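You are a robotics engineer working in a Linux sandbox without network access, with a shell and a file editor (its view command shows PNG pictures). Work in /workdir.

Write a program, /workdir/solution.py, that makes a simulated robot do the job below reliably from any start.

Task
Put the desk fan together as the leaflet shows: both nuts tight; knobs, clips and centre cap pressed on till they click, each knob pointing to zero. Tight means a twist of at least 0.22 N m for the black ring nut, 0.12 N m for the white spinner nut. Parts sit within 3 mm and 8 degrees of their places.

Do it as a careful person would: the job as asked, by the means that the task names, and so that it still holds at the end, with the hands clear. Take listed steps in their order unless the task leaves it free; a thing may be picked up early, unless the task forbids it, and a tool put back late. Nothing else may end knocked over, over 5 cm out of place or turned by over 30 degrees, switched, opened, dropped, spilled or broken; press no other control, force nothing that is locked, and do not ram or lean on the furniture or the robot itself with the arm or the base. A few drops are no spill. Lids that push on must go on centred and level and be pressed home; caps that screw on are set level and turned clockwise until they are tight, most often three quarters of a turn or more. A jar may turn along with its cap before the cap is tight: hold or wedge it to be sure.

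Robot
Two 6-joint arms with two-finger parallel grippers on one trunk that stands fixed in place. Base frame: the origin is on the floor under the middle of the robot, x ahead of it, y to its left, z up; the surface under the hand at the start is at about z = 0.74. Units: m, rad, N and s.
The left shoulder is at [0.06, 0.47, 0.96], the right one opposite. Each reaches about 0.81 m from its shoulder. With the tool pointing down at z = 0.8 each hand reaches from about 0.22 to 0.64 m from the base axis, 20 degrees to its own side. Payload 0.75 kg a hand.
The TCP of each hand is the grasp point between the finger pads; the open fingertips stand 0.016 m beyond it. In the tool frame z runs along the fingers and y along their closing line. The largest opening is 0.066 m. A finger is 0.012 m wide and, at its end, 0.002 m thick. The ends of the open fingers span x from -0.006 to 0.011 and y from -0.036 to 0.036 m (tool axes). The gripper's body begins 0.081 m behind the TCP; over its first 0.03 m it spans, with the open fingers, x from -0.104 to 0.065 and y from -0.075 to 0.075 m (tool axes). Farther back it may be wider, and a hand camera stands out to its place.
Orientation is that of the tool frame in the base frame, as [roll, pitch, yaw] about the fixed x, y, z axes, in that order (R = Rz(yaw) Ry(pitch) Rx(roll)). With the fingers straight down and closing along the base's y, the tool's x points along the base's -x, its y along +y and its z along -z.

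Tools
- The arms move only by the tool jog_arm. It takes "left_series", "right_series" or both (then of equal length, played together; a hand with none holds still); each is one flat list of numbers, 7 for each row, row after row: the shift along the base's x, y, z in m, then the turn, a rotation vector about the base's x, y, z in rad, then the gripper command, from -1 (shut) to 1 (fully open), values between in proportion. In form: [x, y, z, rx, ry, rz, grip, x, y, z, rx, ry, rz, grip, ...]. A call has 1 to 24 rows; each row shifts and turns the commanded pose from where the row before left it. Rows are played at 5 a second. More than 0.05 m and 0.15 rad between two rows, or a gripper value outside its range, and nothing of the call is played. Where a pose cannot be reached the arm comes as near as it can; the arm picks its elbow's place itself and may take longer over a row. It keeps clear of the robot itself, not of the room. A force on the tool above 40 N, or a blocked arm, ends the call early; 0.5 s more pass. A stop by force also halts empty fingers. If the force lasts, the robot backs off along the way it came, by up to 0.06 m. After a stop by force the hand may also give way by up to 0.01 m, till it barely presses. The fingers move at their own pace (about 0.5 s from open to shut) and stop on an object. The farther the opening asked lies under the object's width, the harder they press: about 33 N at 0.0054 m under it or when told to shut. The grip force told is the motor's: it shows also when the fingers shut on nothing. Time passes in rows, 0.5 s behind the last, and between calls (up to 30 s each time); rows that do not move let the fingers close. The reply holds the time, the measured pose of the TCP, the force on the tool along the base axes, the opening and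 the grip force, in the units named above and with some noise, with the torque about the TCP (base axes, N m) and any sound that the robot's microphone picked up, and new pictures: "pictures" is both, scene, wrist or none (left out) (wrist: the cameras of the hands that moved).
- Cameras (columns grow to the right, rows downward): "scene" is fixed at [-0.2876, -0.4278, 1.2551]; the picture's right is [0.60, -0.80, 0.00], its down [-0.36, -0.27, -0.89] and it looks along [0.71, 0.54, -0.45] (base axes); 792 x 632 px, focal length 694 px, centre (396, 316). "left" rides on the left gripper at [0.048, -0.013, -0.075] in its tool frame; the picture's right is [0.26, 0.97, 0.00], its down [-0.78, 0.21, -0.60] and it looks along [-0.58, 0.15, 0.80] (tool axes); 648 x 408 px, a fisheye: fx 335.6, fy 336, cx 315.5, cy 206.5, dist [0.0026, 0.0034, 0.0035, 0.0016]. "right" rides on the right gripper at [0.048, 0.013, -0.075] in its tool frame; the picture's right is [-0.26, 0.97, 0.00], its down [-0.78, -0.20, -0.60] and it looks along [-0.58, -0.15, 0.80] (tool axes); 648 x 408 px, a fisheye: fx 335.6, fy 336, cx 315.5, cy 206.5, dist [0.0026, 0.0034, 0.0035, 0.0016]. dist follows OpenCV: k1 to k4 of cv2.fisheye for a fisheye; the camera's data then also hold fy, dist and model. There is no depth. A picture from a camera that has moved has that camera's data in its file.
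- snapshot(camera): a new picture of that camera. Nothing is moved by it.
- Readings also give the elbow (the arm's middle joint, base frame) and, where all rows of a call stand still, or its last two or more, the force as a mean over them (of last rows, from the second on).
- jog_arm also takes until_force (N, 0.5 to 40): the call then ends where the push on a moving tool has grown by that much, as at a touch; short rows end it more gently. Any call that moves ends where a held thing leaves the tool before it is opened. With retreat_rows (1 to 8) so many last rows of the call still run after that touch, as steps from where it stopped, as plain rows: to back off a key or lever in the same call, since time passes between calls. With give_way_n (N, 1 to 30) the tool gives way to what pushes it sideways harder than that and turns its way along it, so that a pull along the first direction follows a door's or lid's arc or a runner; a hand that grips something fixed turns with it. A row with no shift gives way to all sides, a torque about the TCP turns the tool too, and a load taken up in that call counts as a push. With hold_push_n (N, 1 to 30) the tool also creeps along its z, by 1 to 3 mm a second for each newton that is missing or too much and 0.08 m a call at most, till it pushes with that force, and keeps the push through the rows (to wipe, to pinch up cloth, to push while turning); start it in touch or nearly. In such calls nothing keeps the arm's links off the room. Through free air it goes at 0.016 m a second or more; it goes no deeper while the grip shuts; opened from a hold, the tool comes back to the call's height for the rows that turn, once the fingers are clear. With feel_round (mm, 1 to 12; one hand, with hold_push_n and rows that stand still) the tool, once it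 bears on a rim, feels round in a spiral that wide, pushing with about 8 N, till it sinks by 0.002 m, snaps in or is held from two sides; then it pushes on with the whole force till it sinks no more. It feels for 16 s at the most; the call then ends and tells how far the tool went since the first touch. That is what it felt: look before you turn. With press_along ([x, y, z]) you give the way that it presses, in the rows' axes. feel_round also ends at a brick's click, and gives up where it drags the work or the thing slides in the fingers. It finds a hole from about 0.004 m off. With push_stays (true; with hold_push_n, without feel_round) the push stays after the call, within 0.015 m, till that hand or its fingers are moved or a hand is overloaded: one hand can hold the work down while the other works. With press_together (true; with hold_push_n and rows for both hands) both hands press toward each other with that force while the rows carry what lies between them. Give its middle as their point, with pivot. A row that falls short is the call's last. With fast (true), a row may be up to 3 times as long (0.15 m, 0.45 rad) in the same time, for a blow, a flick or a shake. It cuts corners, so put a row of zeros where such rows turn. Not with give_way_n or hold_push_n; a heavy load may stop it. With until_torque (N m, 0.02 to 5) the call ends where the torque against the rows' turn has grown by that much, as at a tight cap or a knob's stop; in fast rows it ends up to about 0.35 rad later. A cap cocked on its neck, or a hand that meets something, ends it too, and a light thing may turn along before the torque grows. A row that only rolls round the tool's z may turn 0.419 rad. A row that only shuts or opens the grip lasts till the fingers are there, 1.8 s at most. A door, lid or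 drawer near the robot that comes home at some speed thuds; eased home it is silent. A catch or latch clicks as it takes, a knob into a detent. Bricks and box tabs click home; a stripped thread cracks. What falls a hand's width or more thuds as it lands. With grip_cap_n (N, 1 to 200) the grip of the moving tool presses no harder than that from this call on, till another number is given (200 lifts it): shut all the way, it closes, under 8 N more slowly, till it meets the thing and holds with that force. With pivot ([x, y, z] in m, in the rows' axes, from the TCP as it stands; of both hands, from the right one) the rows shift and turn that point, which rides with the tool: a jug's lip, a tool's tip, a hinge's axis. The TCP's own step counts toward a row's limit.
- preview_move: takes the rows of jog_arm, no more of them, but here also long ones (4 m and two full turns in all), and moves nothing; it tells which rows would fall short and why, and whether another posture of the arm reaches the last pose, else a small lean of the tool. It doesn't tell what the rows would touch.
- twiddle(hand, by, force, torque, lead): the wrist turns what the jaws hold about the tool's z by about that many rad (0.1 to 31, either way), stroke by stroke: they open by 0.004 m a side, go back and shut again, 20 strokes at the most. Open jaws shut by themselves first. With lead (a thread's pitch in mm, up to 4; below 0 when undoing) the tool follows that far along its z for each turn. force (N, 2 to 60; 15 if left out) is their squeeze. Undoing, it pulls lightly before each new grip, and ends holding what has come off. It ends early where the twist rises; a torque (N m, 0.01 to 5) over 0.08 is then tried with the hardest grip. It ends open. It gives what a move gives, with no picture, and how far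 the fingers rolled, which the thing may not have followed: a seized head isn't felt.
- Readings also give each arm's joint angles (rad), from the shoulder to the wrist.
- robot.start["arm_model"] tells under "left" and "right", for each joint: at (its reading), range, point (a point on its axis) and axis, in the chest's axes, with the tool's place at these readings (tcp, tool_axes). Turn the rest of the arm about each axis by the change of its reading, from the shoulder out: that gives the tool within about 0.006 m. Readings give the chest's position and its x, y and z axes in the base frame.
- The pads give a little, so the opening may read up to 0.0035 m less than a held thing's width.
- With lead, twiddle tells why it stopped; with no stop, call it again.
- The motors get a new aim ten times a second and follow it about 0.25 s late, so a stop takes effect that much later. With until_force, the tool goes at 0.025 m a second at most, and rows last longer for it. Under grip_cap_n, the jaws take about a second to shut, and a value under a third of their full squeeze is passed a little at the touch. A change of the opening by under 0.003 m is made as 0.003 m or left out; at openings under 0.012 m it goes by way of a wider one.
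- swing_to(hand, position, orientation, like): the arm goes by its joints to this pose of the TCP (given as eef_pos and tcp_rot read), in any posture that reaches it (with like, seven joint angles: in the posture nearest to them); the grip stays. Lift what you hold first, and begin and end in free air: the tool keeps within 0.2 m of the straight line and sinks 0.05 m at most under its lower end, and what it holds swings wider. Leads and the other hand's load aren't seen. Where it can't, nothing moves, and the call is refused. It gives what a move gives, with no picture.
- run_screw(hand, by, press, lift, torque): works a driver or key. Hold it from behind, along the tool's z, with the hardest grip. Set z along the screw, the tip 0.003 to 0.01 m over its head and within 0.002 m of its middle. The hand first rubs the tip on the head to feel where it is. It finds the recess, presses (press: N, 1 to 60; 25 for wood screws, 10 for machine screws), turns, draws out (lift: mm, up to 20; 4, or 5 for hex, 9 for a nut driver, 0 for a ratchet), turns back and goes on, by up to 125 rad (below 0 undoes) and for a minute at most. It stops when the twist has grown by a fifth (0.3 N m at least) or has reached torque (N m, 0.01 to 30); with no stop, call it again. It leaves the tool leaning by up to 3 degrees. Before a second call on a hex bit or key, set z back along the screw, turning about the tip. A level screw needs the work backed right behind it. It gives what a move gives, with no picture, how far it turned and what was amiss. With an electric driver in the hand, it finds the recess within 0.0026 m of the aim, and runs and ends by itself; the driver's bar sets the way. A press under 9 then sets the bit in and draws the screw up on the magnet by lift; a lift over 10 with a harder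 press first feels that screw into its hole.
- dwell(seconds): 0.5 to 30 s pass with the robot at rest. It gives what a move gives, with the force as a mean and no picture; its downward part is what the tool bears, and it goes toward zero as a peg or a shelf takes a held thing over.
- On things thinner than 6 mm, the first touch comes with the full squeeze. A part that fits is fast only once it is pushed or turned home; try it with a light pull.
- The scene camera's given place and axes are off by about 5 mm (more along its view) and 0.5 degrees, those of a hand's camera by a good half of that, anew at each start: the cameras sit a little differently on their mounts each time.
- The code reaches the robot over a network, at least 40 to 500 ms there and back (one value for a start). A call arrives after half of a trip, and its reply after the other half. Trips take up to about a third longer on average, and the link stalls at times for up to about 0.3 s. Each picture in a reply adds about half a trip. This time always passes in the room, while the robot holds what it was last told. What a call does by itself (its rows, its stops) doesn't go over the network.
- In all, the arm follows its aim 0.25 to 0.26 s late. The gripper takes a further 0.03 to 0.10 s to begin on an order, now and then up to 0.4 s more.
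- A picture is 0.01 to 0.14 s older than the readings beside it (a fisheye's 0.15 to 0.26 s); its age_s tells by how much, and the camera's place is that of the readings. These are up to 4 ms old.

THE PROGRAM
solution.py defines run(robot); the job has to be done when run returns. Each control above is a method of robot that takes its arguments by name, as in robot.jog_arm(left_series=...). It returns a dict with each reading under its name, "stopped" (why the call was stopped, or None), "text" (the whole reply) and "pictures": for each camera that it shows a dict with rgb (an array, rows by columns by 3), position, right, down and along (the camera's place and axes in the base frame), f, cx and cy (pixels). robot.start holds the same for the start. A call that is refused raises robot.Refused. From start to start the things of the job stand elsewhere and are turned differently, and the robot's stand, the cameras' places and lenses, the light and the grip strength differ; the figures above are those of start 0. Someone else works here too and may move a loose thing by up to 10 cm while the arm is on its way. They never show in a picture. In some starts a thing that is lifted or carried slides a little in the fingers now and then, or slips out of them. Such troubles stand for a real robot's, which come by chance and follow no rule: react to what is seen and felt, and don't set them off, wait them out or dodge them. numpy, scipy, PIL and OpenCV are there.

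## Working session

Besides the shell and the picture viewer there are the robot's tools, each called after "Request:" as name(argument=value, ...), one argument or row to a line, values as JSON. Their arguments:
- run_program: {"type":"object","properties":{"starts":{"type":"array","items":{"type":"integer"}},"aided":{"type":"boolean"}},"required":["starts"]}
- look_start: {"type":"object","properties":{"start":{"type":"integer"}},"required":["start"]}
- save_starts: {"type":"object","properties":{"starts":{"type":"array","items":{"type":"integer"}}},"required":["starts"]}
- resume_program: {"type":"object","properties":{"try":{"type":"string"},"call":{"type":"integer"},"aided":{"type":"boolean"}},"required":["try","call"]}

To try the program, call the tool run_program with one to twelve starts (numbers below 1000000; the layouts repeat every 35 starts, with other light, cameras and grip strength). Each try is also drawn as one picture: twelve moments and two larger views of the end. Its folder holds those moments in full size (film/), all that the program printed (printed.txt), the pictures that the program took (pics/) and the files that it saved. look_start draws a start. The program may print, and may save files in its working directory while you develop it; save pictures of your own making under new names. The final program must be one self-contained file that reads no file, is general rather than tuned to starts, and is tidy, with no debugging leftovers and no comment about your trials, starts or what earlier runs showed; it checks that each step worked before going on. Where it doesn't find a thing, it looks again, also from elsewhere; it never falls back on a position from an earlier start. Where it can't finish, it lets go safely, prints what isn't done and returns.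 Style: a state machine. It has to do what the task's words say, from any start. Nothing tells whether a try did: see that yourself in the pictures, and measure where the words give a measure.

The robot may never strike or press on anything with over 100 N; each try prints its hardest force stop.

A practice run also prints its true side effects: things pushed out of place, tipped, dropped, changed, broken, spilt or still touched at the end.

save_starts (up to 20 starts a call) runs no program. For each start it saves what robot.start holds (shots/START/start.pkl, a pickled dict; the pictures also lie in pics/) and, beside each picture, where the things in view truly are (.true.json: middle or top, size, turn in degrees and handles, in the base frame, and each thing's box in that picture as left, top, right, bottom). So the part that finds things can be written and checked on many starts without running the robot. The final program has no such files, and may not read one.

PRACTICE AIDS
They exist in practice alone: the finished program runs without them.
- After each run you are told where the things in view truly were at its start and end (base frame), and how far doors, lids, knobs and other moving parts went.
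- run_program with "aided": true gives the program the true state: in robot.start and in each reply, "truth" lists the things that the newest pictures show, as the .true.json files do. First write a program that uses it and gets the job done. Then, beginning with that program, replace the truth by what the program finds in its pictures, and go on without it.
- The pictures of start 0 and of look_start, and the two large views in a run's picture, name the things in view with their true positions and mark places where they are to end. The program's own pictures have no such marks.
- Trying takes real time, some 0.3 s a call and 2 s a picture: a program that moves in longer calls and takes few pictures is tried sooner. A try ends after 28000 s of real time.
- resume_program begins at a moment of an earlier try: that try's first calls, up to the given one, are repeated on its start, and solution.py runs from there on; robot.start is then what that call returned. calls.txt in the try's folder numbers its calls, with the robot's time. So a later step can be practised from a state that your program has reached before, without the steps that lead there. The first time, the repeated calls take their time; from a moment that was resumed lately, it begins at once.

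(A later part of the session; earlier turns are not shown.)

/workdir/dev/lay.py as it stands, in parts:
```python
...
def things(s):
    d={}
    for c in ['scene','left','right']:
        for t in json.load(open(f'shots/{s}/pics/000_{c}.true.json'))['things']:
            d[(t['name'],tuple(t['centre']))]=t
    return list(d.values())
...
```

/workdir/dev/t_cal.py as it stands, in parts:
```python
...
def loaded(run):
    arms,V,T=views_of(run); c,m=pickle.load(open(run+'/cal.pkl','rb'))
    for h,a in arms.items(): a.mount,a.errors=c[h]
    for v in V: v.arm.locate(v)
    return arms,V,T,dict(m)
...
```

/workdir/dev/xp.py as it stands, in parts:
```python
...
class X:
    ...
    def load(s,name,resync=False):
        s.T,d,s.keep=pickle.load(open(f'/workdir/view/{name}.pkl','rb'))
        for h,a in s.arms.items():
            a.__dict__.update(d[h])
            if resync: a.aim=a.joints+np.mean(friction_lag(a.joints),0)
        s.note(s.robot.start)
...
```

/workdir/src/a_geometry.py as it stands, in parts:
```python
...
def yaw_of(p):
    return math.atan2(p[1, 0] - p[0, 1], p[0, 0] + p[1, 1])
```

```bash
cd /workdir; cat dev/xp.py dev/base.py dev/sv.py dev/t_cal.py dev/t_find.py dev/t_plan.py dev/lay.py dev/show.py; cat solution.py
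```

```text
"""experiment harness (aided)"""
import sys; sys.path.insert(0,'/workdir/dev'); sys.path.insert(0,'/workdir/src')
from base import Rec, extra, truth, load
from f_arm import *
from scipy.optimize import least_squares
import pickle, os
np.set_printoptions(precision=2,suppress=True,linewidth=200)
NAMES={'stand':('desk fan stand',(0,-22,72)),'white guard':('small white guard',(0,0,24.5)),'teal guard':('small teal guard',(0,0,22)),'propeller':('small orange propeller',(5.5,1.5,10)),
 'spacer':('hub spacer',(0,0,4.2)),'speed knob':('black speed knob',(0,0,8)),'timer knob':('red timer knob',(0,0,8)),'ring nut':('black ring nut',(0,0,5)),'spinner nut':('white spinner nut',(0,0,7.3)),'clip':('rim clip',(0,0,6.3)),'cap':('centre cap',(0,0,7))}
BODIES={k.name:k.body for k in(STAND,SPEED_KNOB,TIMER_KNOB,WHITE_GUARD,RING_NUT,SPACER,PROPELLER,SPINNER_NUT,TEAL_GUARD,CLIP,CAP)}; BODIES['cap']=CAP.body
U=np.array([1e3]*3+[57.3]*3)
class X:
    def __init__(s,robot):
        s.robot=Rec(robot)
        if len(robot.start.get('pictures') or {})<3:
            d=pickle.load(open(f'/workdir/shots/{start_no()%35}/start.pkl','rb')); d.pop('truth',None); robot.start=s.robot.start={**d,**robot.start,'pictures':d['pictures']}
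        s.link=Link(s.robot); s.arms={h:Arm(s.link,h) for h in('left','right')}; s.T={}; s.note(robot.start)
        call=s.link.call
        def c(control,**kw):
            r=call(control,**kw); s.note(r); return r
        s.link.call=c
    def note(s,r):
        for k,(n,c) in NAMES.items():
            t=truth(r,n)
            if t: s.T[k]=t
    def tp(s,k,i=0):
        t=s.T[k][i]; R=rot_z(t['yaw']*DEG); return pose(np.array(t['centre'])-R@np.array(NAMES[k][1])*MM,R)
    def say(s,a,t='',*keys):
        r=s.link.latest; T=a.tool
        print(f"[{s.robot.n}] {t} t={r['time_s']} p={T[:3,3]*1e3} F={r[a.name+'_contact_force']} M={r[a.name+'_torque']} gap={a.gap*1e3:.1f} gf={r[a.name+'_gripper_force']} {extra(r)}")
        for k in keys: print('     ',k,[(t['centre'],t['yaw'],t['tilt']) for t in s.T[k]])
    def tt(s,a,*keys):
        s.link.call('snapshot',camera=a.name); print('     ',*[(k,[(t['centre'],t['yaw'],t['tilt']) for t in s.T[k]]) for k in keys])
    def travel(s,a,target,z=0.985,**kw):
        def raised_(T):
            T=T.copy(); T[2,3]=max(T[2,3],z)
            for i in range(60):
                if a.joints_for(T)[2]>JOINT_RANGE[0,2]+0.05: break
                T[:2,3]-=unit(T[:2,3]-a.shoulder[:2])*0.003
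            return T
        here=a.tool; A_,B=raised_(here),raised_(target)
        assert a.slack(a.joints_for(target))>-0.05,a.joints_for(target)
        r=a.follow(a.line(here,A_)+[a.joints_for(B)]+a.line(B,target),**{'rest':2,**kw})
        if r['stopped']: s.say(a,'STOP in travel')
        return r
    def park(s,a): s.travel(a,pose([0.28,0.42*a.side,1.02],DOWN),rest=0)
    def settle(s,a,target,held=np.eye(4),quiet=True,**kw):
        n=s.robot.n; a.settle(target,held,**kw)
        if not quiet: print('   settle',s.robot.n-n,difference(target,a.tool@held)*U)
    def both(s,a,k,held,S,stack,seat,t='',sd=(.0015,.0015,.0015,.04,.04,.04),v=None,reach=0):
        v=v or a.look(); kf=max((s.fit(v,k,a.tool@held@round_about(y),sd,blockers=[(stack,inverse(v.pose)@S)]) for y in ((-6,-3,0,3,6) if 'guard' in k else (0,))),key=lambda f:f.support)
        f=s.fit(v,stack,S,(.003,.003,.002,.01,.01,.03),blockers=[(BODIES[k],kf.where)],reach=reach)
        print('  ',t,'dS',difference(f.world,S)*U,round(f.support,2),f.count,'part-seat',difference(kf.world,f.world@seat)*U,round(kf.support,2),kf.count,[(t['centre'],t['yaw'],t['tilt']) for t in s.T[k]][:1])
        return f.world,inverse(a.tool)@kf.world
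    def fit(s,v,k,W,sd=(.003,.003,.001,.003,.003,.05),reach=0,blockers=(),spreads=(4,3,2,1.5,1,.8,.8)):
        w=inverse(v.pose)@W; b=BODIES[k] if isinstance(k,str) else k; w2=slide(v,b,w,reach,blockers)[1] if reach else w
        f=fit_edges(v,b,w2,w,spread_of(sd[:3],sd[3:],v.pose[:3,:3].T),blockers,spreads); f.world=v.pose@f.where; return f
    def view_pose(s,a,target,dist,yaw,lean,look=(-0.35,0.14,0.92)):
        R=hand_turn(yaw,lean); l=unit(np.array(look)*[1,a.side,1]); return pose(np.array(target)-R@(l*dist+a.mount[:3,3]),R)
    def calibrate(s):
        S=s.tp('stand'); S[2,3]=0.748
        for a in s.arms.values(): s.park(a)
        for a in s.arms.values():
            r=s.travel(a,pose([0.42,0.2*a.side,0.97],DOWN),look=True)
            a.mount,sup=fit_mount(View(r['pictures'][a.name]),a.mount,a.gap); O=[]
            az=heading(S[:3,3]-a.shoulder)
            for dist,dy,lean in((.27,0,.2),(.27,-.9,.1),(.27,.9,.1),(.33,0,.55),(.27,-.5,.45),(.27,.5,.45),(.26,1.5,0),(.26,-1.5,0),(.33,0,.1)):
                T=s.view_pose(a,S[:3,3]+[0,0,.06],dist,az+dy,lean)
                if a.slack(a.joints_for(T))<0 or T[2,3]<0.93: continue
                v=a.view(s.travel(a,T,z=0.95,look=True)); w=slide(v,BODIES['stand'],inverse(v.pose)@S,45)[1]
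                f=fit_edges(v,BODIES['stand'],w,w,spread_of(0.012,0.06),spreads=(6,4,4,3,2,1.5,1,.8))
                if f.support>0.55: O.append((v.joints,f))
            def res(x): return np.concatenate([x[:6]/.04,(x[6:]-[0,0,.004])/.002]+[np.linalg.cholesky(np.linalg.inv(f.covariance+spread_of(0.0003,0.002))).T@difference(inverse(a.tool_at(q,x)@a.mount)@S,f.where) for q,f in O])
            o=least_squares(res,np.zeros(9),x_scale=.01); a.errors=o.x; print(a.name,'mount',round(sup,2),len(O),'errors',o.x[:6]/DEG,o.x[6:]*1e3,round(o.cost))
            s.park(a)
    def save(s,name): pickle.dump((s.T,{h:{k:v for k,v in a.__dict__.items() if k!='link'} for h,a in s.arms.items()},getattr(s,'keep',None)),open(f'/workdir/view/{name}.pkl','wb')); print('saved',name,'at call',s.robot.n)
    def load(s,name,resync=False):
        s.T,d,s.keep=pickle.load(open(f'/workdir/view/{name}.pkl','rb'))
        for h,a in s.arms.items():
            a.__dict__.update(d[h])
            if resync: a.aim=a.joints+np.mean(friction_lag(a.joints),0)
        s.note(s.robot.start)
    def fingers(s,a): return ()
    def hover(s,a,G,h): return pose([0,0,h])@G
    def pick(s,a,k,W,G,opening,h=0.035,blockers=(),sd=(.004,.004,.001,.003,.003,.1),lift=0.03,hover=0.012):
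        """G: tool pose in the part frame"""
        a.opening=opening
        v=a.view(s.travel(a,pose([0,0,h])@W@G,look=True)); f=s.fit(v,k,W,sd,reach=20,blockers=blockers)
        print('  refit',k,difference(f.world,W)*U,round(f.support,2),f.count); W=f.world
        s.settle(a,pose([0,0,hover])@W@G,height=.003,quiet=False); a.move(W@G,rest=1,pace=0.012); s.settle(a,W@G,tolerance=.001,quiet=False)
        before=inverse(a.tool)@W
        v=a.view(a.grip(0,rest=3,look=True)); s.say(a,'shut')
        v=a.view(a.move(pose([0,0,lift])@a.tool,rest=2,look=True,pace=0.02))
        f=s.fit(v,k,a.tool@before,(.002,.002,.002,.03,.03,.05)); held=inverse(a.tool)@f.world
        print('  inhand',difference(held,before)*U,round(f.support,2),f.count,'held',held[:3,3]*1e3)
        return held
    def screw(s,a,k,S,st,z,grip_z,width,light,tight,way=1,n=12):
        """z: height of the nut's underside over the stand's origin"""
        for i in range(n):
            a.grip(width+0.012,rest=1,grip_cap_n=200); a.relax(); r=a.roll(-way*2.7-a.joints[5],rest=2,pictures='wrist'); v=a.view(r)
            f=s.fit(v,st,S,(.003,.003,.002,.01,.01,.05),blockers=[(BODIES[k],inverse(v.pose)@S@pose([0,0,z]))]); S=f.world
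            g=s.fit(v,k,S@pose([0,0,z]),(.0004,.0004,.001,.003,.003,.001),blockers=[(st,f.where)]); d=inverse(S)@g.world; z=d[2,3]
            T=pose(g.world[:3,3]+S[:3,2]*(grip_z+.016),turn_between(a.tool[:3,2],-S[:3,2])@a.tool[:3,:3]); c=s.robot.n; a.settle(T,tolerance=.0006,height=.0012); c=s.robot.n-c
            e=difference(T,a.tool)*U; a.grip(0,rest=2,grip_cap_n=light); a.bear(np.eye(4),1.5,rest=0); q=a.joints[5]
            r=a.roll(way*5.3,until_torque=0.08); s.link.call('snapshot',camera=a.name)
            print(f'stroke z={z*1e3:.1f} sup {f.support:.2f} {g.support:.2f} settle {c}',e[:5],f'by {a.joints[5]-q:.2f} t={r["time_s"]}',(a.tool-T)[:3,3]*1e3,r[a.name+'_torque'],r[a.name+'_gripper_force'],extra(r)[:40],*[(t['centre'],t['yaw']) for t in s.T[k]+s.T['stand']])
            if r['stopped']: break
            z-=0.0008
        a.grip(0,rest=2,grip_cap_n=200); a.bear(np.eye(4),6,rest=1)
        for i in range(8):
            m=way*a.reading('torque')[2]; s.link.call('snapshot',camera=a.name); print('  tighten',round(a.joints[5],3),m,extra(s.link.latest),*[(t['centre'],t['yaw']) for t in s.T[k]+s.T['stand']])
            if m>=tight: break
            a.roll(way*np.clip((tight+0.05-m)/7,0.01,0.05),rest=1)
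        a.relax(); a.grip(width+0.012)
        return S
    def thread(s,a,k,held,S,st,entry,yaw,sd=(.001,.001,.001,.02,.02,.001),clear=0.156,name=None,depth=0.004,feel=True):
        seat=pose([0,0,entry],rot_z(yaw)); T=lambda h:pose([0,0,h])@S@seat; h=max(clear-entry,0.012)
        v=a.view(s.travel(a,T(h)@inverse(held),z=0.97,look=True)); S,held=s.both(a,k,held,S,st,seat,'high',v=v,reach=10,sd=sd)
        s.settle(a,T(0.004),held,height=.002,tolerance=.001,quiet=False); S,held=s.both(a,k,held,S,st,seat,'low',sd=sd)
        s.settle(a,T(0.003),held,height=.0015,tolerance=.0005,quiet=False)
        if name: s.keep=(S,held,seat); s.save(name)
        a.move(T(-depth)@inverse(held),free=False,rest=1,pace=.003); e=difference(a.tool@held,T(0))*U; s.say(a,'plain'); print(e)
        if e[2]>-depth*500 and feel:
            a.feel(held); s.say(a,'feel'); print(difference(a.tool@held,T(0))*U)
        return s.both(a,k,held,S,st,seat,'in',sd=sd)+(seat,)
def start_no(): return int(os.getcwd().split('start')[-1])

def moved(body,at): return body.moved(at)
def top_grip(z,yaw,lean=0,x=0,y=0): return pose([x,y,z],hand_turn(yaw,lean))@pose([-.0025,0,-.016])
import numpy as np, pickle, time, os, cv2
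from scipy.spatial.transform import Rotation as Rot
def Rx(a): return Rot.from_euler('x',a).as_matrix()
def Ry(a): return Rot.from_euler('y',a).as_matrix()
def Rz(a): return Rot.from_euler('z',a).as_matrix()
DOWN=np.diag([-1.,1,-1])
SIDE={'left':1,'right':-1}
def shoulder(h): return np.array([0.06,0.47*SIDE[h],0.96])
def rot(r,h): return Rot.from_euler('xyz',r[h+'_tcp_rot']).as_matrix()
def pos(r,h): return np.array(r[h+'_eef_pos'])
def eul(R): return [float(a) for a in Rot.from_matrix(R).as_euler('xyz')]
def reach(h,p,R): return np.linalg.norm(p-R[:,2]*0.2-shoulder(h))
def campos(h): return np.array([0.048,-0.013*SIDE[h],-0.075])
class Rec:
    """records every call"""
    def __init__(s,robot):
        s.robot=robot; s.start=robot.start; s.Refused=robot.Refused; s.n=0; s.t0=time.time()
        s.f=open('rec.pkl','wb'); s.tag=''
        pickle.dump(('start',{},robot.start,''),s.f)
    def __getattr__(s,name):
        def call(**kw):
            t=time.time()
            r=getattr(s.robot,name)(**kw)
            s.n+=1; r['_real']=time.time()-t
            pickle.dump((name,kw,r,s.tag),s.f); s.f.flush()
            return r
        return call
def load(run):
    out=[]
    with open(os.path.join(run,'rec.pkl'),'rb') as f:
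        while True:
            try: out.append(pickle.load(f))
            except EOFError: return out
def view_pose(h,target,dist,az,tilt,look=(-0.45,0.0,0.89)):
    R=Rz(az)@Ry(-tilt)@DOWN
    l=np.array(look,float); l[1]=0.14*SIDE[h]; l/=np.linalg.norm(l)
    return np.array(target)-R@(l*dist+campos(h)),R
def rotvec(R): return Rot.from_matrix(R).as_rotvec()
def expm(v): return Rot.from_rotvec(v).as_matrix()
def extra(r):
    skip=('time_s','left_','right_','chest','stops so','left joints','right joints')
    return ' | '.join(l for l in r['text'].split('\n') if not l.startswith(skip))
class A:
    last=None
    def __init__(s,robot,h):
        s.robot=robot; s.h=h; s.g=1.0
        A.last=robot.start
    @property
    def p(s): return pos(A.last,s.h)
    @property
    def R(s): return rot(A.last,s.h)
    @property
    def F(s): return np.array(A.last[s.h+'_contact_force'])
    @property
    def gap(s): return A.last[s.h+'_finger_gap']
    def say(s,t=''):
        r=A.last;h=s.h
        print(f"[{s.robot.n}] {t} t={r['time_s']} p={r[h+'_eef_pos']} rot={np.round(rotvec(s.R@DOWN),3)} F={r[h+'_contact_force']} M={r[h+'_torque']} gap={r[h+'_finger_gap']} gf={r[h+'_gripper_force']} {extra(r)}")
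    def jog(s,d=(0,0,0),w=(0,0,0),n=None,g=None,still=0,step=0.03,**kw):
        d=np.array(d,float); w=np.array(w,float)
        if g is not None: s.g=g
        if n is None: n=int(max(1,np.ceil(np.linalg.norm(d)/step),np.ceil(np.linalg.norm(w)/0.14)))
        while n>0:
            k=min(n,24-still); 
            rows=[*map(float,d/n),*map(float,w/n),s.g]*k+([0,0,0,0,0,0,s.g]*still if k==n else [])
            d=d-d/n*k; w=w-w/n*k; n-=k
            A.last=s.robot.jog_arm(**{s.h+'_series':rows},**kw)
            if A.last['stopped']: break
        return A.last
    def to(s,p,R=None,tol=0.001,it=3,**kw):
        R=s.R if R is None else R
        for i in range(it):
            d=np.array(p)-s.p; w=rotvec(R@s.R.T)
            if np.linalg.norm(d)<tol and np.linalg.norm(w)<0.015: break
            s.jog(d,w,**kw)
            if A.last['stopped']: break
        return A.last
    def swing(s,p,R,**kw):
        A.last=s.robot.swing_to(hand=s.h,position=[float(x) for x in p],orientation=eul(R),**kw); return A.last
    def snap(s,cam=None):
        r=s.robot.snapshot(camera=cam or s.h); return r
    def call(s,name,**kw):
        A.last=getattr(s.robot,name)(**kw); return A.last
def gv(gap): return float(np.clip(gap/0.066*2-1,-1,1))
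def truth(r,name): return [t for t in r.get('truth',[]) if t['name']==name]
"""survey data loader"""
import sys; sys.path.insert(0,'/workdir/dev'); sys.path.insert(0,'/workdir/src')
from base import load, truth
from f_arm import *
import glob
class Fake:
    class Refused(Exception): pass
    def __init__(s,start): s.start=start
def survey(run):
    R=load(run); link=Link(Fake(R[0][2])); arms={h:Arm(link,h) for h in('left','right')}; shots=[]; T={}
    for n,kw,r,tag in R:
        for t in r.get('truth',[]): T[(t['name'],tuple(np.round(t['centre'],2)))]=t
        if n=='start': continue
        for c,p in (r.get('pictures') or {}).items(): shots.append((c,r,tag))
    return link,arms,shots,list(T.values())
RUNS=sorted(glob.glob('/workdir/runs/034_*'),key=lambda r:int(r.split('start')[-1]))
from sv import *
from g_finding import *
import time,pickle
np.set_printoptions(precision=1,suppress=True,linewidth=200)
U=np.array([1e3]*3+[57.3]*3)
NM={'stand':('desk fan stand',(0,-22,72)),'white guard':('small white guard',(0,0,24.5)),'teal guard':('small teal guard',(0,0,22)),'propeller':('small orange propeller',(5.5,1.5,10)),
 'spacer':('hub spacer',(0,0,4.2)),'speed knob':('black speed knob',(0,0,8)),'timer knob':('red timer knob',(0,0,8)),'ring nut':('black ring nut',(0,0,5)),'spinner nut':('white spinner nut',(0,0,7.3)),'clip':('rim clip',(0,0,6.3)),'centre cap':('centre cap',(0,0,7))}
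def err(th,T):
    n,c=NM[th.kind.name]; ts=[t for t in T if t['name']==n]
    t=min(ts,key=lambda t:norm(np.array(t['centre'])-th.middle)); R=rot_z(t['yaw']*DEG)
    p=np.array(t['centre'])-R@np.array([c[0],c[1],0])*MM
    return np.r_[(th.middle-p)*1e3,wrap(yaw_of(th.pose)/DEG-t['yaw'],th.kind.period) if th.kind.period else 0],t
def views_of(run):
    link,arms,shots,T=survey(run); V=[]
    for c,r,tag in shots:
        if c=='scene': continue
        link.latest=r; v=arms[c].view(r); v.tag=tag; V.append(v)
    return arms,V,T
def prep(run):
    arms,V,T=views_of(run); t0=time.time()
    for a in arms.values():
        vs=[v for v in V if v.arm is a]
        a.mount=max((fit_mount(v,a.mount,v.gap) for v in vs[2:6]),key=lambda f:f[1])[0]
        for v in vs: a.locate(v)
    SV=[v for v in V if v.tag=='survey']
    board=Board(SV); t1=time.time(); marks=find_landmarks(SV,board); t2=time.time()
    print(run[-7:],[(k,max(f+[0])) for k,f in find_landmarks.log])
    g=Gauge(list(arms.values())); g.add(marks,SV,45*MM); t3=time.time()
    print('   survey',[sum(s[0] is a for s in g.sightings) for a in g.arms],*[err(m,T)[0][[0,1,3]] for m in marks]); E=[a.errors for a in g.arms]
    g.add(marks,[v for v in V if v.tag!='survey'],20*MM)
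    for v in V: v.arm.locate(v)
    print('   all   ',[sum(s[0] is a for s in g.sightings) for a in g.arms],*[err(m,T)[0][[0,1,3]] for m in marks],'change',*[(a.errors-e)[:6]/DEG for a,e in zip(g.arms,E)],'t',*np.diff([t0,t1,t2,t3,time.time()]).round())
    pickle.dump(({h:(a.mount,a.errors) for h,a in arms.items()},[(m.kind.name,m.pose) for m in marks]),open(run+'/cal.pkl','wb'))
def loaded(run):
    arms,V,T=views_of(run); c,m=pickle.load(open(run+'/cal.pkl','rb'))
    for h,a in arms.items(): a.mount,a.errors=c[h]
    for v in V: v.arm.locate(v)
    return arms,V,T,dict(m)
if __name__=='__main__':
    for run in RUNS[int(sys.argv[1])::2]: prep(run)
from t_cal import *
ALL=[STAND,SPEED_KNOB,TIMER_KNOB,WHITE_GUARD,RING_NUT,SPACER,PROPELLER,SPINNER_NUT,TEAL_GUARD,CAP]+[CLIP]*4
def go(run):
    arms,V,T,marks=loaded(run); t0=time.time(); board=Board(V); marks=[Thing(k,marks[k.name]) for k in ALL if k.name in marks]
    things=find_things(V,[k for k in ALL if k not in [m.kind for m in marks]],board,marks)
    print(run[-7:],'found',len(things)+len(marks),'t',round(time.time()-t0))
    for th,sup,score in find_things.options:
        e,t=err(th,T); ok=norm(e[:2])<20
        if ok and th not in things and any(o.kind is th.kind and norm(o.middle-th.middle)<.015 for o in things): continue
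        if (th in things)!=ok or ok and (abs(e[2])>3 or abs(tilt_of(th.pose)/DEG-t['tilt'])>7 or sup<0.6 or score<0.5 and th.kind.small): print('   ','TAKEN' if th in things else 'left ',th.kind.name,th.middle*1e3,'score',round(score,2),'sup',round(sup,2),'err',e,'tilt',round(tilt_of(th.pose)/DEG),t['tilt'])
    for k in set(ALL):
        for t in T:
            if t['name']==NM[k.name][0] and not any(th.kind is k and norm(th.middle-t['centre'])<.035 for th in things+marks): print('    MISSING',k.name,t['centre'],t['tilt'])
    pickle.dump((board.pose,[(th.kind.name,th.pose) for th in things+marks]),open(run+'/things.pkl','wb'))
if __name__=='__main__':
    for run in (RUNS[int(sys.argv[1])::2] if len(sys.argv)<3 else ['/workdir/runs/034_start'+s for s in sys.argv[2:]]): go(run)
from t_cal import *
from h_room import *
from lay import things as truths
import os; os.chdir('/workdir')
KINDS={k.name:k for k in ORDER+(STAND,)}
def true_room(s):
    link=Link(Fake(pickle.load(open(f'shots/{s}/start.pkl','rb')))); arms=[Arm(link,h) for h in('left','right')]
    T=truths(s); b=[t for t in T if 'board' in t['name']][0]; board=Board.__new__(Board); board.pose=pose([*b['centre'][:2],BOARD_Z],rot_z((b['yaw']+90)*DEG)); things=[]
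    for k,(n,c) in NM.items():
        for t in T:
            if t['name']==n:
                R=rot_z(board.outward(np.array(t['centre'])))@rot_y(t['tilt']*DEG)@rot_z(t['yaw']*DEG-board.outward(np.array(t['centre'])))
                things.append(Thing(KINDS[k],pose(np.array(t['centre'])-R@np.array(c)*MM,R)))
    stand=[t for t in things if t.kind is STAND][0]; things.remove(stand)
    return Room(arms,board,Fan(stand.pose),things)
def desc(p):
    if p is None: return 'NONE'
    T=p.grasp; return f"{p.arm.name[0]}{math.asin(np.clip(T[2,0],-1,1))/-DEG:.0f}/{p.cost:.1f}"+('' if p.mounts else str(tuple(int(x) for x in p.goal[:2,3]*1e3)))
if __name__=='__main__':
  for s in range(int(sys.argv[1]),35,2):
    room=true_room(s); t0=time.time(); x=max(.355,room.board.pose[0,3]-.175+.07); room.fan.pose=level_at(x,0,-math.pi/2); out=[]
    for th in sorted(room.things,key=lambda t:ORDER.index(t.kind)):
        p=room.at_turn_of(th).mounting(th) or room.ferrying(th,room.fan.pose); out.append(th.kind.name[:3]+' '+desc(p)) if p is None or not p.mounts or p.cost>2 else None
        if p is None: out.append(f'[{(th.middle[:2]*1e3).round()} tilt {tilt_of(th.pose)/DEG:.0f} inset {room.board.inset(th.middle)*1e3:.0f} fan {norm(th.middle[:2]-room.fan.pose[:2,3])*1e3:.0f} pick {room.can_pick(th)}]')
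    print(s,' '.join(out),round(time.time()-t0),flush=True)
import json,glob,pickle,numpy as np
def things(s):
    d={}
    for c in ['scene','left','right']:
        for t in json.load(open(f'shots/{s}/pics/000_{c}.true.json'))['things']:
            d[(t['name'],tuple(t['centre']))]=t
    return list(d.values())
if __name__=='__main__':
  names={}
  for s in range(35):
    for t in things(s): names.setdefault(t['name'],[]).append((s,t))
  for n,l in names.items():
    print('==',n,len(l))
    if n=='rim clip':
        for s in range(35):
            print(s,[ (t['centre'],t['tilt']) for q,t in l if q==s])
    else:
        for s,t in l: print(s,t['centre'],t['size'],t['yaw'],t['tilt'],t['foot_top_z'])
import sys; sys.path.insert(0,'/workdir/dev')
from base import *
def pics(run):
    out=[]
    for i,(n,kw,r,tag) in enumerate(load(run)):
        for c,p in (r.get('pictures') or {}).items(): out.append((i,c,p,tag))
    return out
def grid(ims,cols,fn,scale=1.0):
    h=max(i.shape[0] for i in ims); w=max(i.shape[1] for i in ims)
    ims=[np.pad(i,((0,h-i.shape[0]),(0,w-i.shape[1]),(0,0))) for i in ims]
    while len(ims)%cols: ims.append(ims[0]*0)
    g=np.vstack([np.hstack(ims[k:k+cols]) for k in range(0,len(ims),cols)])
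    if scale!=1: g=cv2.resize(g,None,fx=scale,fy=scale,interpolation=cv2.INTER_CUBIC if scale>1 else cv2.INTER_AREA)
    cv2.imwrite(fn,g)
def lab(p,t,flip=False):
    im=p['rgb'][:,:,::-1]
    if flip: im=im[::-1,::-1]
    im=im.copy(); cv2.putText(im,t,(4,14),0,0.5,(0,255,255),1); return im
if __name__=='__main__':
    run=sys.argv[1]; sel=[int(a) for a in sys.argv[4:]]
    P=pics(run)
    grid([lab(p,f'{i} {t}',c!='scene') for i,c,p,t in P if i in sel],int(sys.argv[2]),'view/a.jpg',float(sys.argv[3]))
import sys; sys.path.insert(0,'/workdir/dev')
from xp import *
def run(robot):
    x=X(robot); S=x.tp('stand'); S[2,3]=0.748
    for a in x.arms.values(): x.park(a)
    x.link.call('snapshot',camera='scene')
    for a in x.arms.values():
        x.robot.tag='survey'
        for px,py,yaw,lean in((.27,.42,0,0),(.39,.43,0,0),(.51,.42,0,5),(.49,.16,-15,5),(.38,.14,-15,0),(.27,.13,-15,0)):
            x.travel(a,pose([px,py*a.side,1.0],hand_turn(yaw*a.side*DEG,lean*DEG)),look=True)
        az=heading(S[:3,3]-a.shoulder); x.robot.tag='calib'
        for dist,dy,lean in((.27,0,.2),(.27,-.9,.1),(.27,.9,.1),(.33,0,.55),(.27,-.5,.45),(.27,.5,.45),(.26,1.5,0),(.26,-1.5,0)):
            T=x.view_pose(a,S[:3,3]+[0,0,.06],dist,az+dy,lean)
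            if a.slack(a.joints_for(T))<0 or T[2,3]<0.93: continue
            x.travel(a,T,z=0.95,look=True)
        x.park(a)
```

```bash
cd /workdir; for r in 017 022 025 028 030 032; do echo "=== $r"; cat runs/${r}_start24/solution.py; done; ls runs
```

```text
=== 017
import sys; sys.path.insert(0,'/workdir/dev')
from xp import *
def run(robot):
    x=X(robot); x.load('k1',True); x.arms['right'].opening=FULL_GAP; x.park(x.arms['right']); a=x.arms['left']; x.link.call('snapshot',camera='scene')
    S=x.tp('stand'); S[2,3]=0.748; W=x.tp('white guard'); W[2,3]=0.748; C=[]
    for ang in np.arange(4)*90*DEG:
        for side in(1,-1):
            G=top_grip(0.0363-0.008,ang+side*90*DEG,0,*(along(ang)[:2]*0.0742))
            for k in range(4):
                seat=placed(0,0,87.8)@round_about(90*k)
                C.append((min(a.slack(a.joints_for(P@G)) for P in(W,pose([0,0,.06])@W,S@seat,pose([0,0,.07])@S@seat)),side,ang/DEG,k,G,seat))
    C.sort(key=lambda c:-c[0]); print([c[:4] for c in C[:6]]); _,_,_,_,G,seat=C[0]
    held=x.pick(a,'white guard',W,G,0.02,h=0.04,hover=0.014); x.tt(a,'white guard')
    T=lambda h:pose([0,0,h])@S@seat
    v=a.view(x.travel(a,T(0.07)@inverse(held),z=0.97,look=True)); st=BODIES['stand']
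    S,held=x.both(a,'white guard',held,S,st,seat,'high',v=v,reach=20,sd=(.001,.001,.001,.02,.02,.02))
    x.settle(a,T(0.062),held,height=.004,tolerance=.001); x.settle(a,T(0.024),held,height=.003,tolerance=.001,quiet=False)
    S,held=x.both(a,'white guard',held,S,st,seat,'mid',sd=(.001,.001,.001,.02,.02,.02))
    x.settle(a,T(0.008),held,height=.0015,tolerance=.0004,quiet=False)
    S,held=x.both(a,'white guard',held,S,st,seat,'low',sd=(.001,.001,.001,.02,.02,.02))
    x.settle(a,T(0.008),held,height=.0015,tolerance=.0004,quiet=False)
    x.keep=(S,held,seat); x.save('w1')
    a.move(T(0.0)@inverse(held),free=False,rest=2,pace=0.002); x.say(a,'down'); print(difference(a.tool@held,T(0))*U)
    S,held=x.both(a,'white guard',held,S,st,seat,'down',sd=(.001,.001,.001,.02,.02,.02))
    a.grip(0.016,look=True); x.say(a,'open','white guard'); a.move(pose([0,0,0.03])@a.tool,rest=2,look=True); x.say(a,'up','white guard','stand'); x.save('w2')
=== 022
import sys; sys.path.insert(0,'/workdir/dev')
from xp import *
def run(robot):
    x=X(robot); x.load('n1'); a=x.arms['left']; S,held,_=x.keep; k='spinner nut'
    st=Body(moved(BODIES['white guard'],placed(0,0,87.8)@round_about(2)).solids)+moved(Body(BODIES['propeller'].solids[:1]+[Solid(62,(4,16),shows='')]),placed(0,0,114))+Body(BODIES['stand'].solids[5:6])
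    T=a.tool.copy(); T[:3,3]=[.42,.33,.748+.0135+.0126]; x.travel(a,pose([0,0,.02])@T,z=.81); a.move(T,rest=1,free=False,pace=.005); x.tt(a,k); a.grip(.04); x.tt(a,k); a.move(pose([0,0,.04])@T)
    W=pose([*x.tp(k)[:2,3],.748]); az=heading(W[:3,3]-a.shoulder)
    held=x.pick(a,k,W,top_grip(0.004,az)@pose([.0025,0,0]),0.04,sd=(.004,.004,.001,.003,.003,.001)); x.tt(a,k)
    S,held,seat=x.thread(a,k,held,S,st,0.144,heading(S[:3,3]-a.shoulder)-az-yaw_of(S),name='n2',depth=.006); x.keep=(S,held,seat); x.save('n3')
    z=(inverse(S)@a.tool@held)[2,3]
    S=x.screw(a,k,S,st,z,0.004,0.024,8,0.2,n=9); x.tt(a,k,'propeller')
    a.move(pose([0,0,.05])@a.tool,rest=2,look=True); x.keep=(S,None,None); x.save('n4')
=== 025
import sys; sys.path.insert(0,'/workdir/dev')
from xp import *
def run(robot):
    x=X(robot); x.load('n4'); x.arms['left'].opening=FULL_GAP; x.park(x.arms['left']); a=x.arms['right']; a.grip(FULL_GAP,grip_cap_n=200); x.link.call('snapshot',camera='scene')
    S=x.tp('white guard'); S[2,3]=0.748+.0878; k='teal guard'; W=x.tp(k); W[2,3]=0.748; C=[]
    st=BODIES['white guard']+moved(Body([Solid(62,(4,16),shows='')]),placed(0,0,26))
    for ang in (45+np.arange(4)*90)*DEG:
        for lean in(0,10,20):
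            G=top_grip(0.0355,ang,lean*DEG)
            for j in range(4):
                seat=placed(0,0,36.5)@round_about(90*j)
                C.append((min(.15,*(a.slack(a.joints_for(P@G)) for P in(W,pose([0,0,.06])@W,S@seat,pose([0,0,.04])@S@seat)))-lean*.002,lean,ang/DEG,j,G,seat))
    C.sort(key=lambda c:-c[0]); print([c[:4] for c in C[:3]]); _,_,_,_,G,seat=C[0]
    T=lambda h:pose([0,0,h])@S@seat; sd=(.001,.001,.001,.02,.02,.02)
    for h in(0.04,0.015,0.015):
        v=a.view(x.travel(a,T(h)@G,z=0.95,look=True)); f=x.fit(v,st,S,(.003,.003,.002,.01,.01,.03),reach=15); print('rehearse',difference(f.world,S)*U,f.support,f.count,np.sqrt(np.diag(f.covariance))*U); S=f.world
    held=x.pick(a,k,W,G,0.036); x.tt(a,k)
    v=a.view(x.travel(a,T(0.035)@inverse(held),z=0.97,look=True)); _,held=x.both(a,k,held,S,st,seat,'high',v=v,sd=sd)
    x.settle(a,T(0.016),held,height=.002,tolerance=.001,lever=.08,quiet=False); _,held=x.both(a,k,held,S,st,seat,'low',sd=sd)
    x.settle(a,T(0.015),held,height=.0015,tolerance=.0004,lever=.08,quiet=False)
    x.keep=(S,held,seat); x.save('t1')
    a.move(T(0.007)@inverse(held),free=False,rest=2,pace=0.002); x.say(a,'down'); print(difference(a.tool@held,T(0))*U); _,held=x.both(a,k,held,S,st,seat,'in',sd=sd)
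    a.move(T(-0.001)@inverse(held),free=False,rest=2,pace=0.002); x.say(a,'down'); print(difference(a.tool@held,T(0))*U); _,held=x.both(a,k,held,S,st,seat,'down',sd=sd)
    a.relax(); a.grip(0.036,look=True); x.say(a,'open',k); a.move(pose([0,0,0.03])@a.tool,rest=2,look=True); x.say(a,'up',k,'white guard'); x.keep=(S,held,seat); x.save('t2')
=== 028
import sys; sys.path.insert(0,'/workdir/dev')
from xp import *
def run(robot):
    x=X(robot); x.load('t1'); a=x.arms['right']; S,held,seat=x.keep; k='teal guard'
    st=BODIES['white guard']+moved(Body([Solid(62,(4,16),shows='')]),placed(0,0,26))
    T=lambda h:pose([0,0,h])@S@seat; sd=(.001,.001,.001,.02,.02,.02)
    held=held@round_about(3.1); _,held=x.both(a,k,held,S,st,seat,'low',sd=sd)
    x.settle(a,T(0.015),held,height=.002,tolerance=.0008,lever=.12,quiet=False); _,held=x.both(a,k,held,S,st,seat,'low',sd=sd)
    a.move(T(0.008)@inverse(held),free=False,rest=2,pace=0.002); x.say(a,'down'); e=difference(a.tool@held,T(0))*U; print(e); _,held=x.both(a,k,held,S,st,seat,'in',sd=sd)
    if e[2]>10.5:
        a.feel(held); x.say(a,'feel'); print(difference(a.tool@held,T(0))*U);  _,held=x.both(a,k,held,S,st,seat,'in',sd=sd)
    a.move(T(-0.001)@inverse(held),free=False,rest=2,pace=0.002); x.say(a,'down'); print(difference(a.tool@held,T(0))*U); _,held=x.both(a,k,held,S,st,seat,'down',sd=sd)
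    a.relax(); a.grip(0.036,look=True); x.say(a,'open',k); a.move(pose([0,0,0.03])@a.tool,rest=2,look=True); x.say(a,'up',k,'white guard'); x.keep=(S,held,seat); x.save('t2')
=== 030
import sys; sys.path.insert(0,'/workdir/dev')
from xp import *
def run(robot):
    x=X(robot); x.load('t2'); a=x.arms['right']; S,held,seat=x.keep; k='clip'
    st=Body([s for s in BODIES['white guard'].solids if s.outline[0]<.003])+moved(BODIES['teal guard'],placed(0,0,36.5))
    x.park(a); x.link.call('snapshot',camera='scene'); clips=[x.tp(k,i) for i in range(len(x.T[k]))]; print([c[:3,3] for c in clips])
    W=min(clips,key=lambda c:c[1,3]); W[2,3]=0.748
    pins=[round_about(t)@placed(TAB_RADIUS,0,49) for t in TAB_ANGLES]; pin=max(pins,key=lambda p:((S@p)[:2,3]@[1,-1]))
    yaw=heading((S@pin)[:3,3]-S[:3,3])+math.pi; W[:3,:3]=np.eye(3)
    for lean in(0,5,10,15,20):
        G=top_grip(0.006,yaw,lean*DEG); P=pose((S@pin)[:3,3]+[0,0,.02])
        if a.slack(a.joints_for(P@G))>0.1: break
    print('yaw',yaw/DEG,lean,a.joints_for(W@G),a.joints_for(P@G))
    W[:3,:3]=rot_z(-math.pi/2-yaw)
    held=x.pick(a,k,W,G,0.026,sd=(.004,.004,.001,.003,.003,.001))
    seat=inverse(S)@pose((S@pin)[:3,3]); T=lambda h:pose([0,0,h])@S@seat; sd=(.001,.001,.001,.02,.02,.001)
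    v=a.view(x.travel(a,T(0.012)@inverse(held),z=0.96,look=True)); S,held=x.both(a,k,held,S,st,seat,'high',v=v,reach=10,sd=sd)
    x.settle(a,T(0.003),held,height=.0015,tolerance=.0007,quiet=False); S,held=x.both(a,k,held,S,st,seat,'low',sd=sd)
    x.keep=(S,held,seat); x.save('c1')
    a.move(T(-0.005)@inverse(held),free=False,rest=1,pace=.003); e=difference(a.tool@held,T(0))*U; x.say(a,'plain'); print(e)
    if e[2]>-2:
        a.feel(held); x.say(a,'feel'); print(difference(a.tool@held,T(0))*U)
    S,held=x.both(a,k,held,S,st,seat,'in',sd=sd)
    for F in(3,7,11,15,19,23):
        r=a.bear(held,F,rest=1); x.link.call('snapshot',camera='right'); print(F,difference(a.tool@held,T(0))*U,r['right_contact_force'],extra(r),[(t['centre'],t['tilt']) for t in x.T[k]+x.T['teal guard'] if t['centre'][2]>.85])
        if 'snap' in r['text']: break
    a.relax(); a.grip(0.026,look=True); a.move(pose([0,0,0.03])@a.tool,rest=2,look=True); x.say(a,'up',k,'teal guard'); x.keep=(S,held,seat); x.save('c2')
=== 032
import sys; sys.path.insert(0,'/workdir/dev')
from xp import *
def run(robot):
    x=X(robot); x.load('c2'); a=x.arms['right']; S,held,seat=x.keep; k='cap'
    st=Body([s for s in BODIES['white guard'].solids if s.outline[0]<.003])+moved(BODIES['teal guard'],placed(0,0,36.5))
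    W=x.tp(k); W[2,3]=0.748; yaw=heading(S[:3,3]-a.shoulder); W[:3,:3]=np.eye(3)
    G=top_grip(0.005,yaw,10*DEG)
    held=x.pick(a,k,W,G,0.052,sd=(.004,.004,.001,.003,.003,.001))
    seat=inverse(S)@pose(S[:3,3]+[0,0,.080]); T=lambda h:pose([0,0,h])@S@seat; sd=(.001,.001,.001,.02,.02,.001)
    v=a.view(x.travel(a,T(0.012)@inverse(held),z=0.96,look=True)); S,held=x.both(a,k,held,S,st,seat,'high',v=v,reach=10,sd=sd)
    x.settle(a,T(0.003),held,height=.0015,tolerance=.0007,quiet=False); S,held=x.both(a,k,held,S,st,seat,'low',sd=sd)
    x.keep=(S,held,seat); x.save('c3')
    a.move(T(-0.005)@inverse(held),free=False,rest=1,pace=.003); e=difference(a.tool@held,T(0))*U; x.say(a,'plain'); print(e)
    if e[2]>-2:
        a.feel(held); x.say(a,'feel'); print(difference(a.tool@held,T(0))*U)
    S,held=x.both(a,k,held,S,st,seat,'in',sd=sd)
    for F in(3,3,7,11,15,19,23):
        r=a.bear(held,F,rest=1); x.link.call('snapshot',camera='right'); print(F,difference(a.tool@held,T(0))*U,r['right_contact_force'],extra(r),[(t['centre'],t['tilt']) for t in x.T[k]+x.T['teal guard'] if t['centre'][2]>.85])
        if 'snap' in r['text']: break
    a.relax(); a.grip(0.052,look=True); a.move(pose([0,0,0.03])@a.tool,rest=2,look=True); x.say(a,'up',k,'teal guard'); x.keep=(S,held,seat); x.save('c4')
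002_start1
004_start13
005_start16
005_start2
006_start15
006_start16
007_start14
007_start24
007_start28
007_start7
008_start14
008_start7
009_start18
009_start24
010_start18
010_start24
011_start24
012_start24
013_start24
014_start24
015_start24
016_start24
017_start24
018_start24
019_start24
020_start24
021_start24
022_start24
023_start24
024_start24
025_start24
026_start24
026_start3
027_start24
028_start24
029_start24
030_start24
031_start24
032_start24
033_start24
034_start0
034_start12
034_start14
034_start18
034_start2
034_start22
034_start25
034_start30
034_start32
034_start33
034_start4
034_start7
```

```bash
cd /workdir/dev; (python3 t_find.py 0 > /tmp/f0.txt 2>&1 &) ; python3 t_find.py 1 > /tmp/f1.txt 2>&1; sleep 15; cat /tmp/f0.txt /tmp/f1.txt
```

```text
_start0 found 14 t 35
_start4 found 14 t 46
start12 found 14 t 19
start18 found 14 t 17
start25 found 14 t 40
    TAKEN centre cap [ 272.7 -136.3  750.8] score 0.86 sup 0.86 err [-5.3 -8.3 -3.2  0. ] tilt 16 22
    MISSING stand [0.561, 0.038, 0.82] 0
start32 found 14 t 32
_start2 found 14 t 34
    TAKEN propeller [619.3 241.3 752.4] score 0.31 sup 0.9 err [-3.7 -1.8 -4.6  1.2] tilt 11 11
    TAKEN clip [ 307.9 -546.7  754.1] score 0.7 sup 0.85 err [-4.1  3.3  8.1  0. ] tilt 0 0
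_start7 found 14 t 24
start14 found 14 t 35
start22 found 14 t 30
    TAKEN ring nut [606.2 441.7 748.9] score 0.92 sup 0.93 err [13.2 -2.3 -3.1  0. ] tilt 20 21
start30 found 14 t 20
    TAKEN clip [657.8 -85.8 746.3] score 0.83 sup 0.86 err [4.8 4.2 0.3 0. ] tilt 90 180
start33 found 14 t 39
    TAKEN spinner nut [443.2 159.2 755.2] score 0.68 sup 0.81 err [  9.2 -17.8   0.2   0. ] tilt 0 0
```

```bash
cd /workdir/dev; cat t_crop.py; python3 - <<'E'
from t_cal import *
for s,n in (('33','white spinner nut'),('25','desk fan stand'),('2','rim clip')):
    arms,V,T,marks=loaded('/workdir/runs/034_start'+s)
    print(s,[(t['centre'],t['yaw'],t['tilt']) for t in T if t['name']==n],list(marks))
    b,th=pickle.load(open(f'/workdir/runs/034_start{s}/things.pkl','rb'))
    print(b[:3,3]*1e3,yaw_of(b)/DEG,[(k,p[:3,3]*1e3,yaw_of(p)/DEG) for k,p in th if k[:4] in('stan','spin','cent')])
E
```

```text
from t_cal import *
from show import grid
def crops(s,p,n=8,half=26):
    arms,V,T,marks=loaded(f'/workdir/runs/034_start{s}'); out=[]
    for v in sorted(V,key=lambda v:norm(v.pose[:3,3]-p)):
        px=v.project(apply(inverse(v.pose),[p]))
        if not v.sees(px)[0]: continue
        im=cv2.getRectSubPix((v.smooth/256).astype(np.uint8),(2*half,2*half),tuple(map(float,px[0])))[::-1,::-1,::-1]
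        out.append(cv2.resize(im,(156,156),interpolation=cv2.INTER_CUBIC))
    return (out+[np.zeros((156,156,3),np.uint8)]*n)[:n]
ims=crops(25,np.array([.262,-.08,.746]))+crops(33,np.array([.413,-.194,.754]))+crops(30,np.array([.657,-.088,.746]))+crops(32,np.array([.491,.446,.755]))
grid(ims,8,'/workdir/view/a.jpg')
33 [([0.434, 0.177, 0.755], -34.0, 0)] ['stand', 'white guard', 'teal guard']
[512.6 174.7 748. ] -1.5 [('centre cap', array([329.6,  35.5, 743.6]), 170.81310108839546), ('spinner nut', array([443.2, 159.2, 747.9]), -0.001962377748963603), ('stand', array([567.2, 168.2, 748. ]), -91.49925093195992)]
25 [([0.561, 0.038, 0.82], 166.0, 0)] ['stand', 'white guard', 'teal guard']
[450.3  38.1 748. ] -0.5 [('centre cap', array([ 274.6, -136.3,  744.1]), 179.5679021098326), ('spinner nut', array([345.3, 348.5, 748.3]), -0.000305405866838651), ('stand', array([549.7,   4.5, 748. ]), 165.35708324336997)]
2 [([0.279, -0.015, 0.754], -60.0, 0), ([0.312, -0.55, 0.746], 7.0, 0), ([0.459, -0.295, 0.754], -133.0, 0), ([0.292, -0.17, 0.754], -173.0, 0)] ['stand', 'white guard', 'teal guard']
[ 450. -148.  748.] 0.0 [('centre cap', array([ 286.3, -366. ,  747.9]), -0.0009673216186624726), ('spinner nut', array([434.3, 176.6, 747.8]), -0.0003529195999181246), ('stand', array([ 504.5, -150. ,  748. ]), -90.15263673451933)]
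```

```bash
cd /workdir/dev; (python3 t_cal.py 0 > /tmp/f0.txt 2>&1 &) ; python3 t_cal.py 1 > /tmp/f1.txt 2>&1; sleep 15; cat /tmp/f0.txt /tmp/f1.txt
```

```text
_start0 [('stand', 0.77), ('white', 0.88), ('teal ', 0.76)]
   survey [7, 3] [-1.2 -0.3 -0.5] [ 0.2 -0.7 -0.8] [-2.3 -1.4 -0.1]
   all    [18, 7] [-1.7 -0.8 -0.6] [ 0.6 -1.3 -1.1] [-3.3 -2.3 -0.1] change [ 0.   0.1  0.9  0.  -1.1 -0.1] [ 0.   0.5 -0.9  0.1  0.5  0.1] t 3.0 10.0 6.0 9.0
_start4 [('stand', 0.73), ('white', 0.87), ('teal ', 0.73)]
   survey [10, 4] [5.4 4.8 0.6] [3.  4.7 0.7] [9.1 4.1 0.9]
   all    [23, 5] [4.9 5.  0.5] [2.6 4.6 0.8] [8.8 3.6 1.2] change [ 0.1  0.  -0.8 -0.1  0.8  0.1] [ 0.1 -0.2 -0.4 -0.2  0.5  0.2] t 1.0 11.0 7.0 12.0
start12 [('stand', 0.73), ('white', 0.82), ('teal ', 0.81)]
   survey [6, 5] [-2.2 -1.2  0.2] [-2.4 -0.9  0.1] [-1.3 -0.2  0.2]
   all    [16, 9] [-3.2  0.   0.2] [-2.8  0.4  0.1] [-2.7 -0.3  0.3] change [-0.   0.1  0.5 -0.  -0.6 -0. ] [ 0.4  0.5 -0.8 -0.   0.2  0.5] t 2.0 10.0 6.0 8.0
start18 [('stand', 0.7), ('white', 0.86), ('teal ', 0.83)]
   survey [6, 6] [ 4.9  4.9 -0.1] [3.4 3.8 0.4] [7.  3.9 0.5]
   all    [12, 15] [5.3 7.1 0.1] [3.4 6.3 0.6] [8.8 5.3 0.6] change [ 0.1 -0.1  0.   0.  -0.  -0.1] [ 0.1  0.3  0.7  0.  -1.1  0. ] t 2.0 9.0 7.0 10.0
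start25 [('stand', 0.65), ('white', 0.6), ('teal ', 0.76)]
   survey [7, 5] [-4.8 -5.8 -0.5] [-0.9 -7.6 -1.3] [-6.4 -5.8 -0.3]
   all    [16, 11] [ -6.5 -10.7  -0.7] [ -3.4 -11.3  -1.1] [-10.5 -11.7  -0.6] change [-0.4 -0.2 -0.3  0.   0.2 -0.3] [-0.1 -1.1 -1.1 -0.3  2.3 -0. ] t 1.0 9.0 7.0 11.0
start32 [('stand', 0.79), ('white', 0.87), ('teal ', 0.77)]
   survey [8, 5] [-1.3 -0.8  0.4] [-0.9 -0.7 -0.4] [-0.9 -1.5 -0.5]
   all    [14, 9] [-2.6 -2.2  0.2] [-1.8 -2.1 -0.6] [-0.9 -1.5 -0.5] change [-0.2  0.2 -0.5  0.   0.3 -0.1] [ 0.2 -0.3 -0.9 -0.1  1.2  0.5] t 1.0 8.0 6.0 8.0
_start2 [('stand', 0.77), ('white', 0.75), ('teal ', 0.79)]
   survey [4, 9] [-4.5 -0.9 -0.1] [-3.7 -1.5  0.1] [-4.8 -0.3  0.3]
   all    [9, 25] [-2.5  0.1 -0.1] [-2.  -0.1  0.2] [-2.2 -1.   0.4] change [ 0.3 -0.1  0.2  0.1 -0.1  0.2] [-0.1  0.3 -0.8 -0.1  0.6 -0. ] t 2.0 10.0 6.0 13.0
_start7 [('stand', 0.82), ('white', 0.87), ('teal ', 0.8)]
   survey [5, 6] [-4.7  0.1 -0. ] [-4.6 -0.1 -0. ] [-3.7 -0.1  0.6]
   all    [17, 21] [-4.9  1.  -0.1] [-4.   0.3 -0.1] [-4.4 -0.5  0.3] change [ 0.2  0.2 -0.  -0.  -0.1  0.2] [ 0.1  0.1 -0.3 -0.1  0.3  0.3] t 2.0 9.0 6.0 18.0
start14 [('stand', 0.77), ('white', 0.84), ('teal ', 0.8)]
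   survey [5, 6] [-1.6  1.3  0.2] [-2.2  2.3  0.1] [0.7 2.3 0.1]
   all    [16, 21] [-1.4  2.2  0.3] [-2.3  3.4  0.3] [1.  2.7 0.2] change [-0.  -0.  -0.1  0.1  0.  -0.1] [ 0.1  0.3 -0.2 -0.  -0.1  0. ] t 2.0 9.0 7.0 17.0
start22 [('stand', 0.77), ('white', 0.86), ('teal ', 0.76)]
   survey [7, 6] [ 7.1 -1.4 -0.1] [ 9.3 -1.6 -0.4] [ 6.5 -2.  -0.6]
   all    [16, 14] [ 5.9 -1.5 -0.4] [ 8.7 -1.7 -0.7] [ 3.9 -2.6 -0.8] change [-0.2  0.  -0.4 -0.   0.3 -0.1] [ 0.5 -0.4 -0.1 -0.3  0.1  0.7] t 2.0 10.0 8.0 9.0
start30 [('stand', 0.75), ('white', 0.84), ('teal ', 0.79)]
   survey [7, 4] [3.3 1.2 0.1] [2.1 1.  0.3] [5.6 1.2 0.5]
   all    [18, 12] [3.1 2.7 0.1] [2.1 2.8 0.3] [5.3 1.1 0.5] change [-0.1  0.1  0.3  0.1 -0.5 -0.1] [ 0.2  0.5 -0.6  0.1  0.1  0.2] t 1.0 8.0 7.0 11.0
start33 [('stand', 0.76), ('white', 0.83), ('teal ', 0.8)]
   survey [10, 2] [ 5.7 -3.1 -1.4] [ 8.7 -2.1 -0.5] [ 2.7 -3.1 -1.2]
   all    [27, 4] [  5.2 -13.8  -1.5] [  8.3 -12.6  -0.7] [  3.1 -16.3  -1.6] change [-0.8  0.1  1.7  0.6 -1.9 -0.8] [-0.4 -2.2  2.1 -0.4 -0.3 -0.3] t 1.0 9.0 6.0 12.0
```

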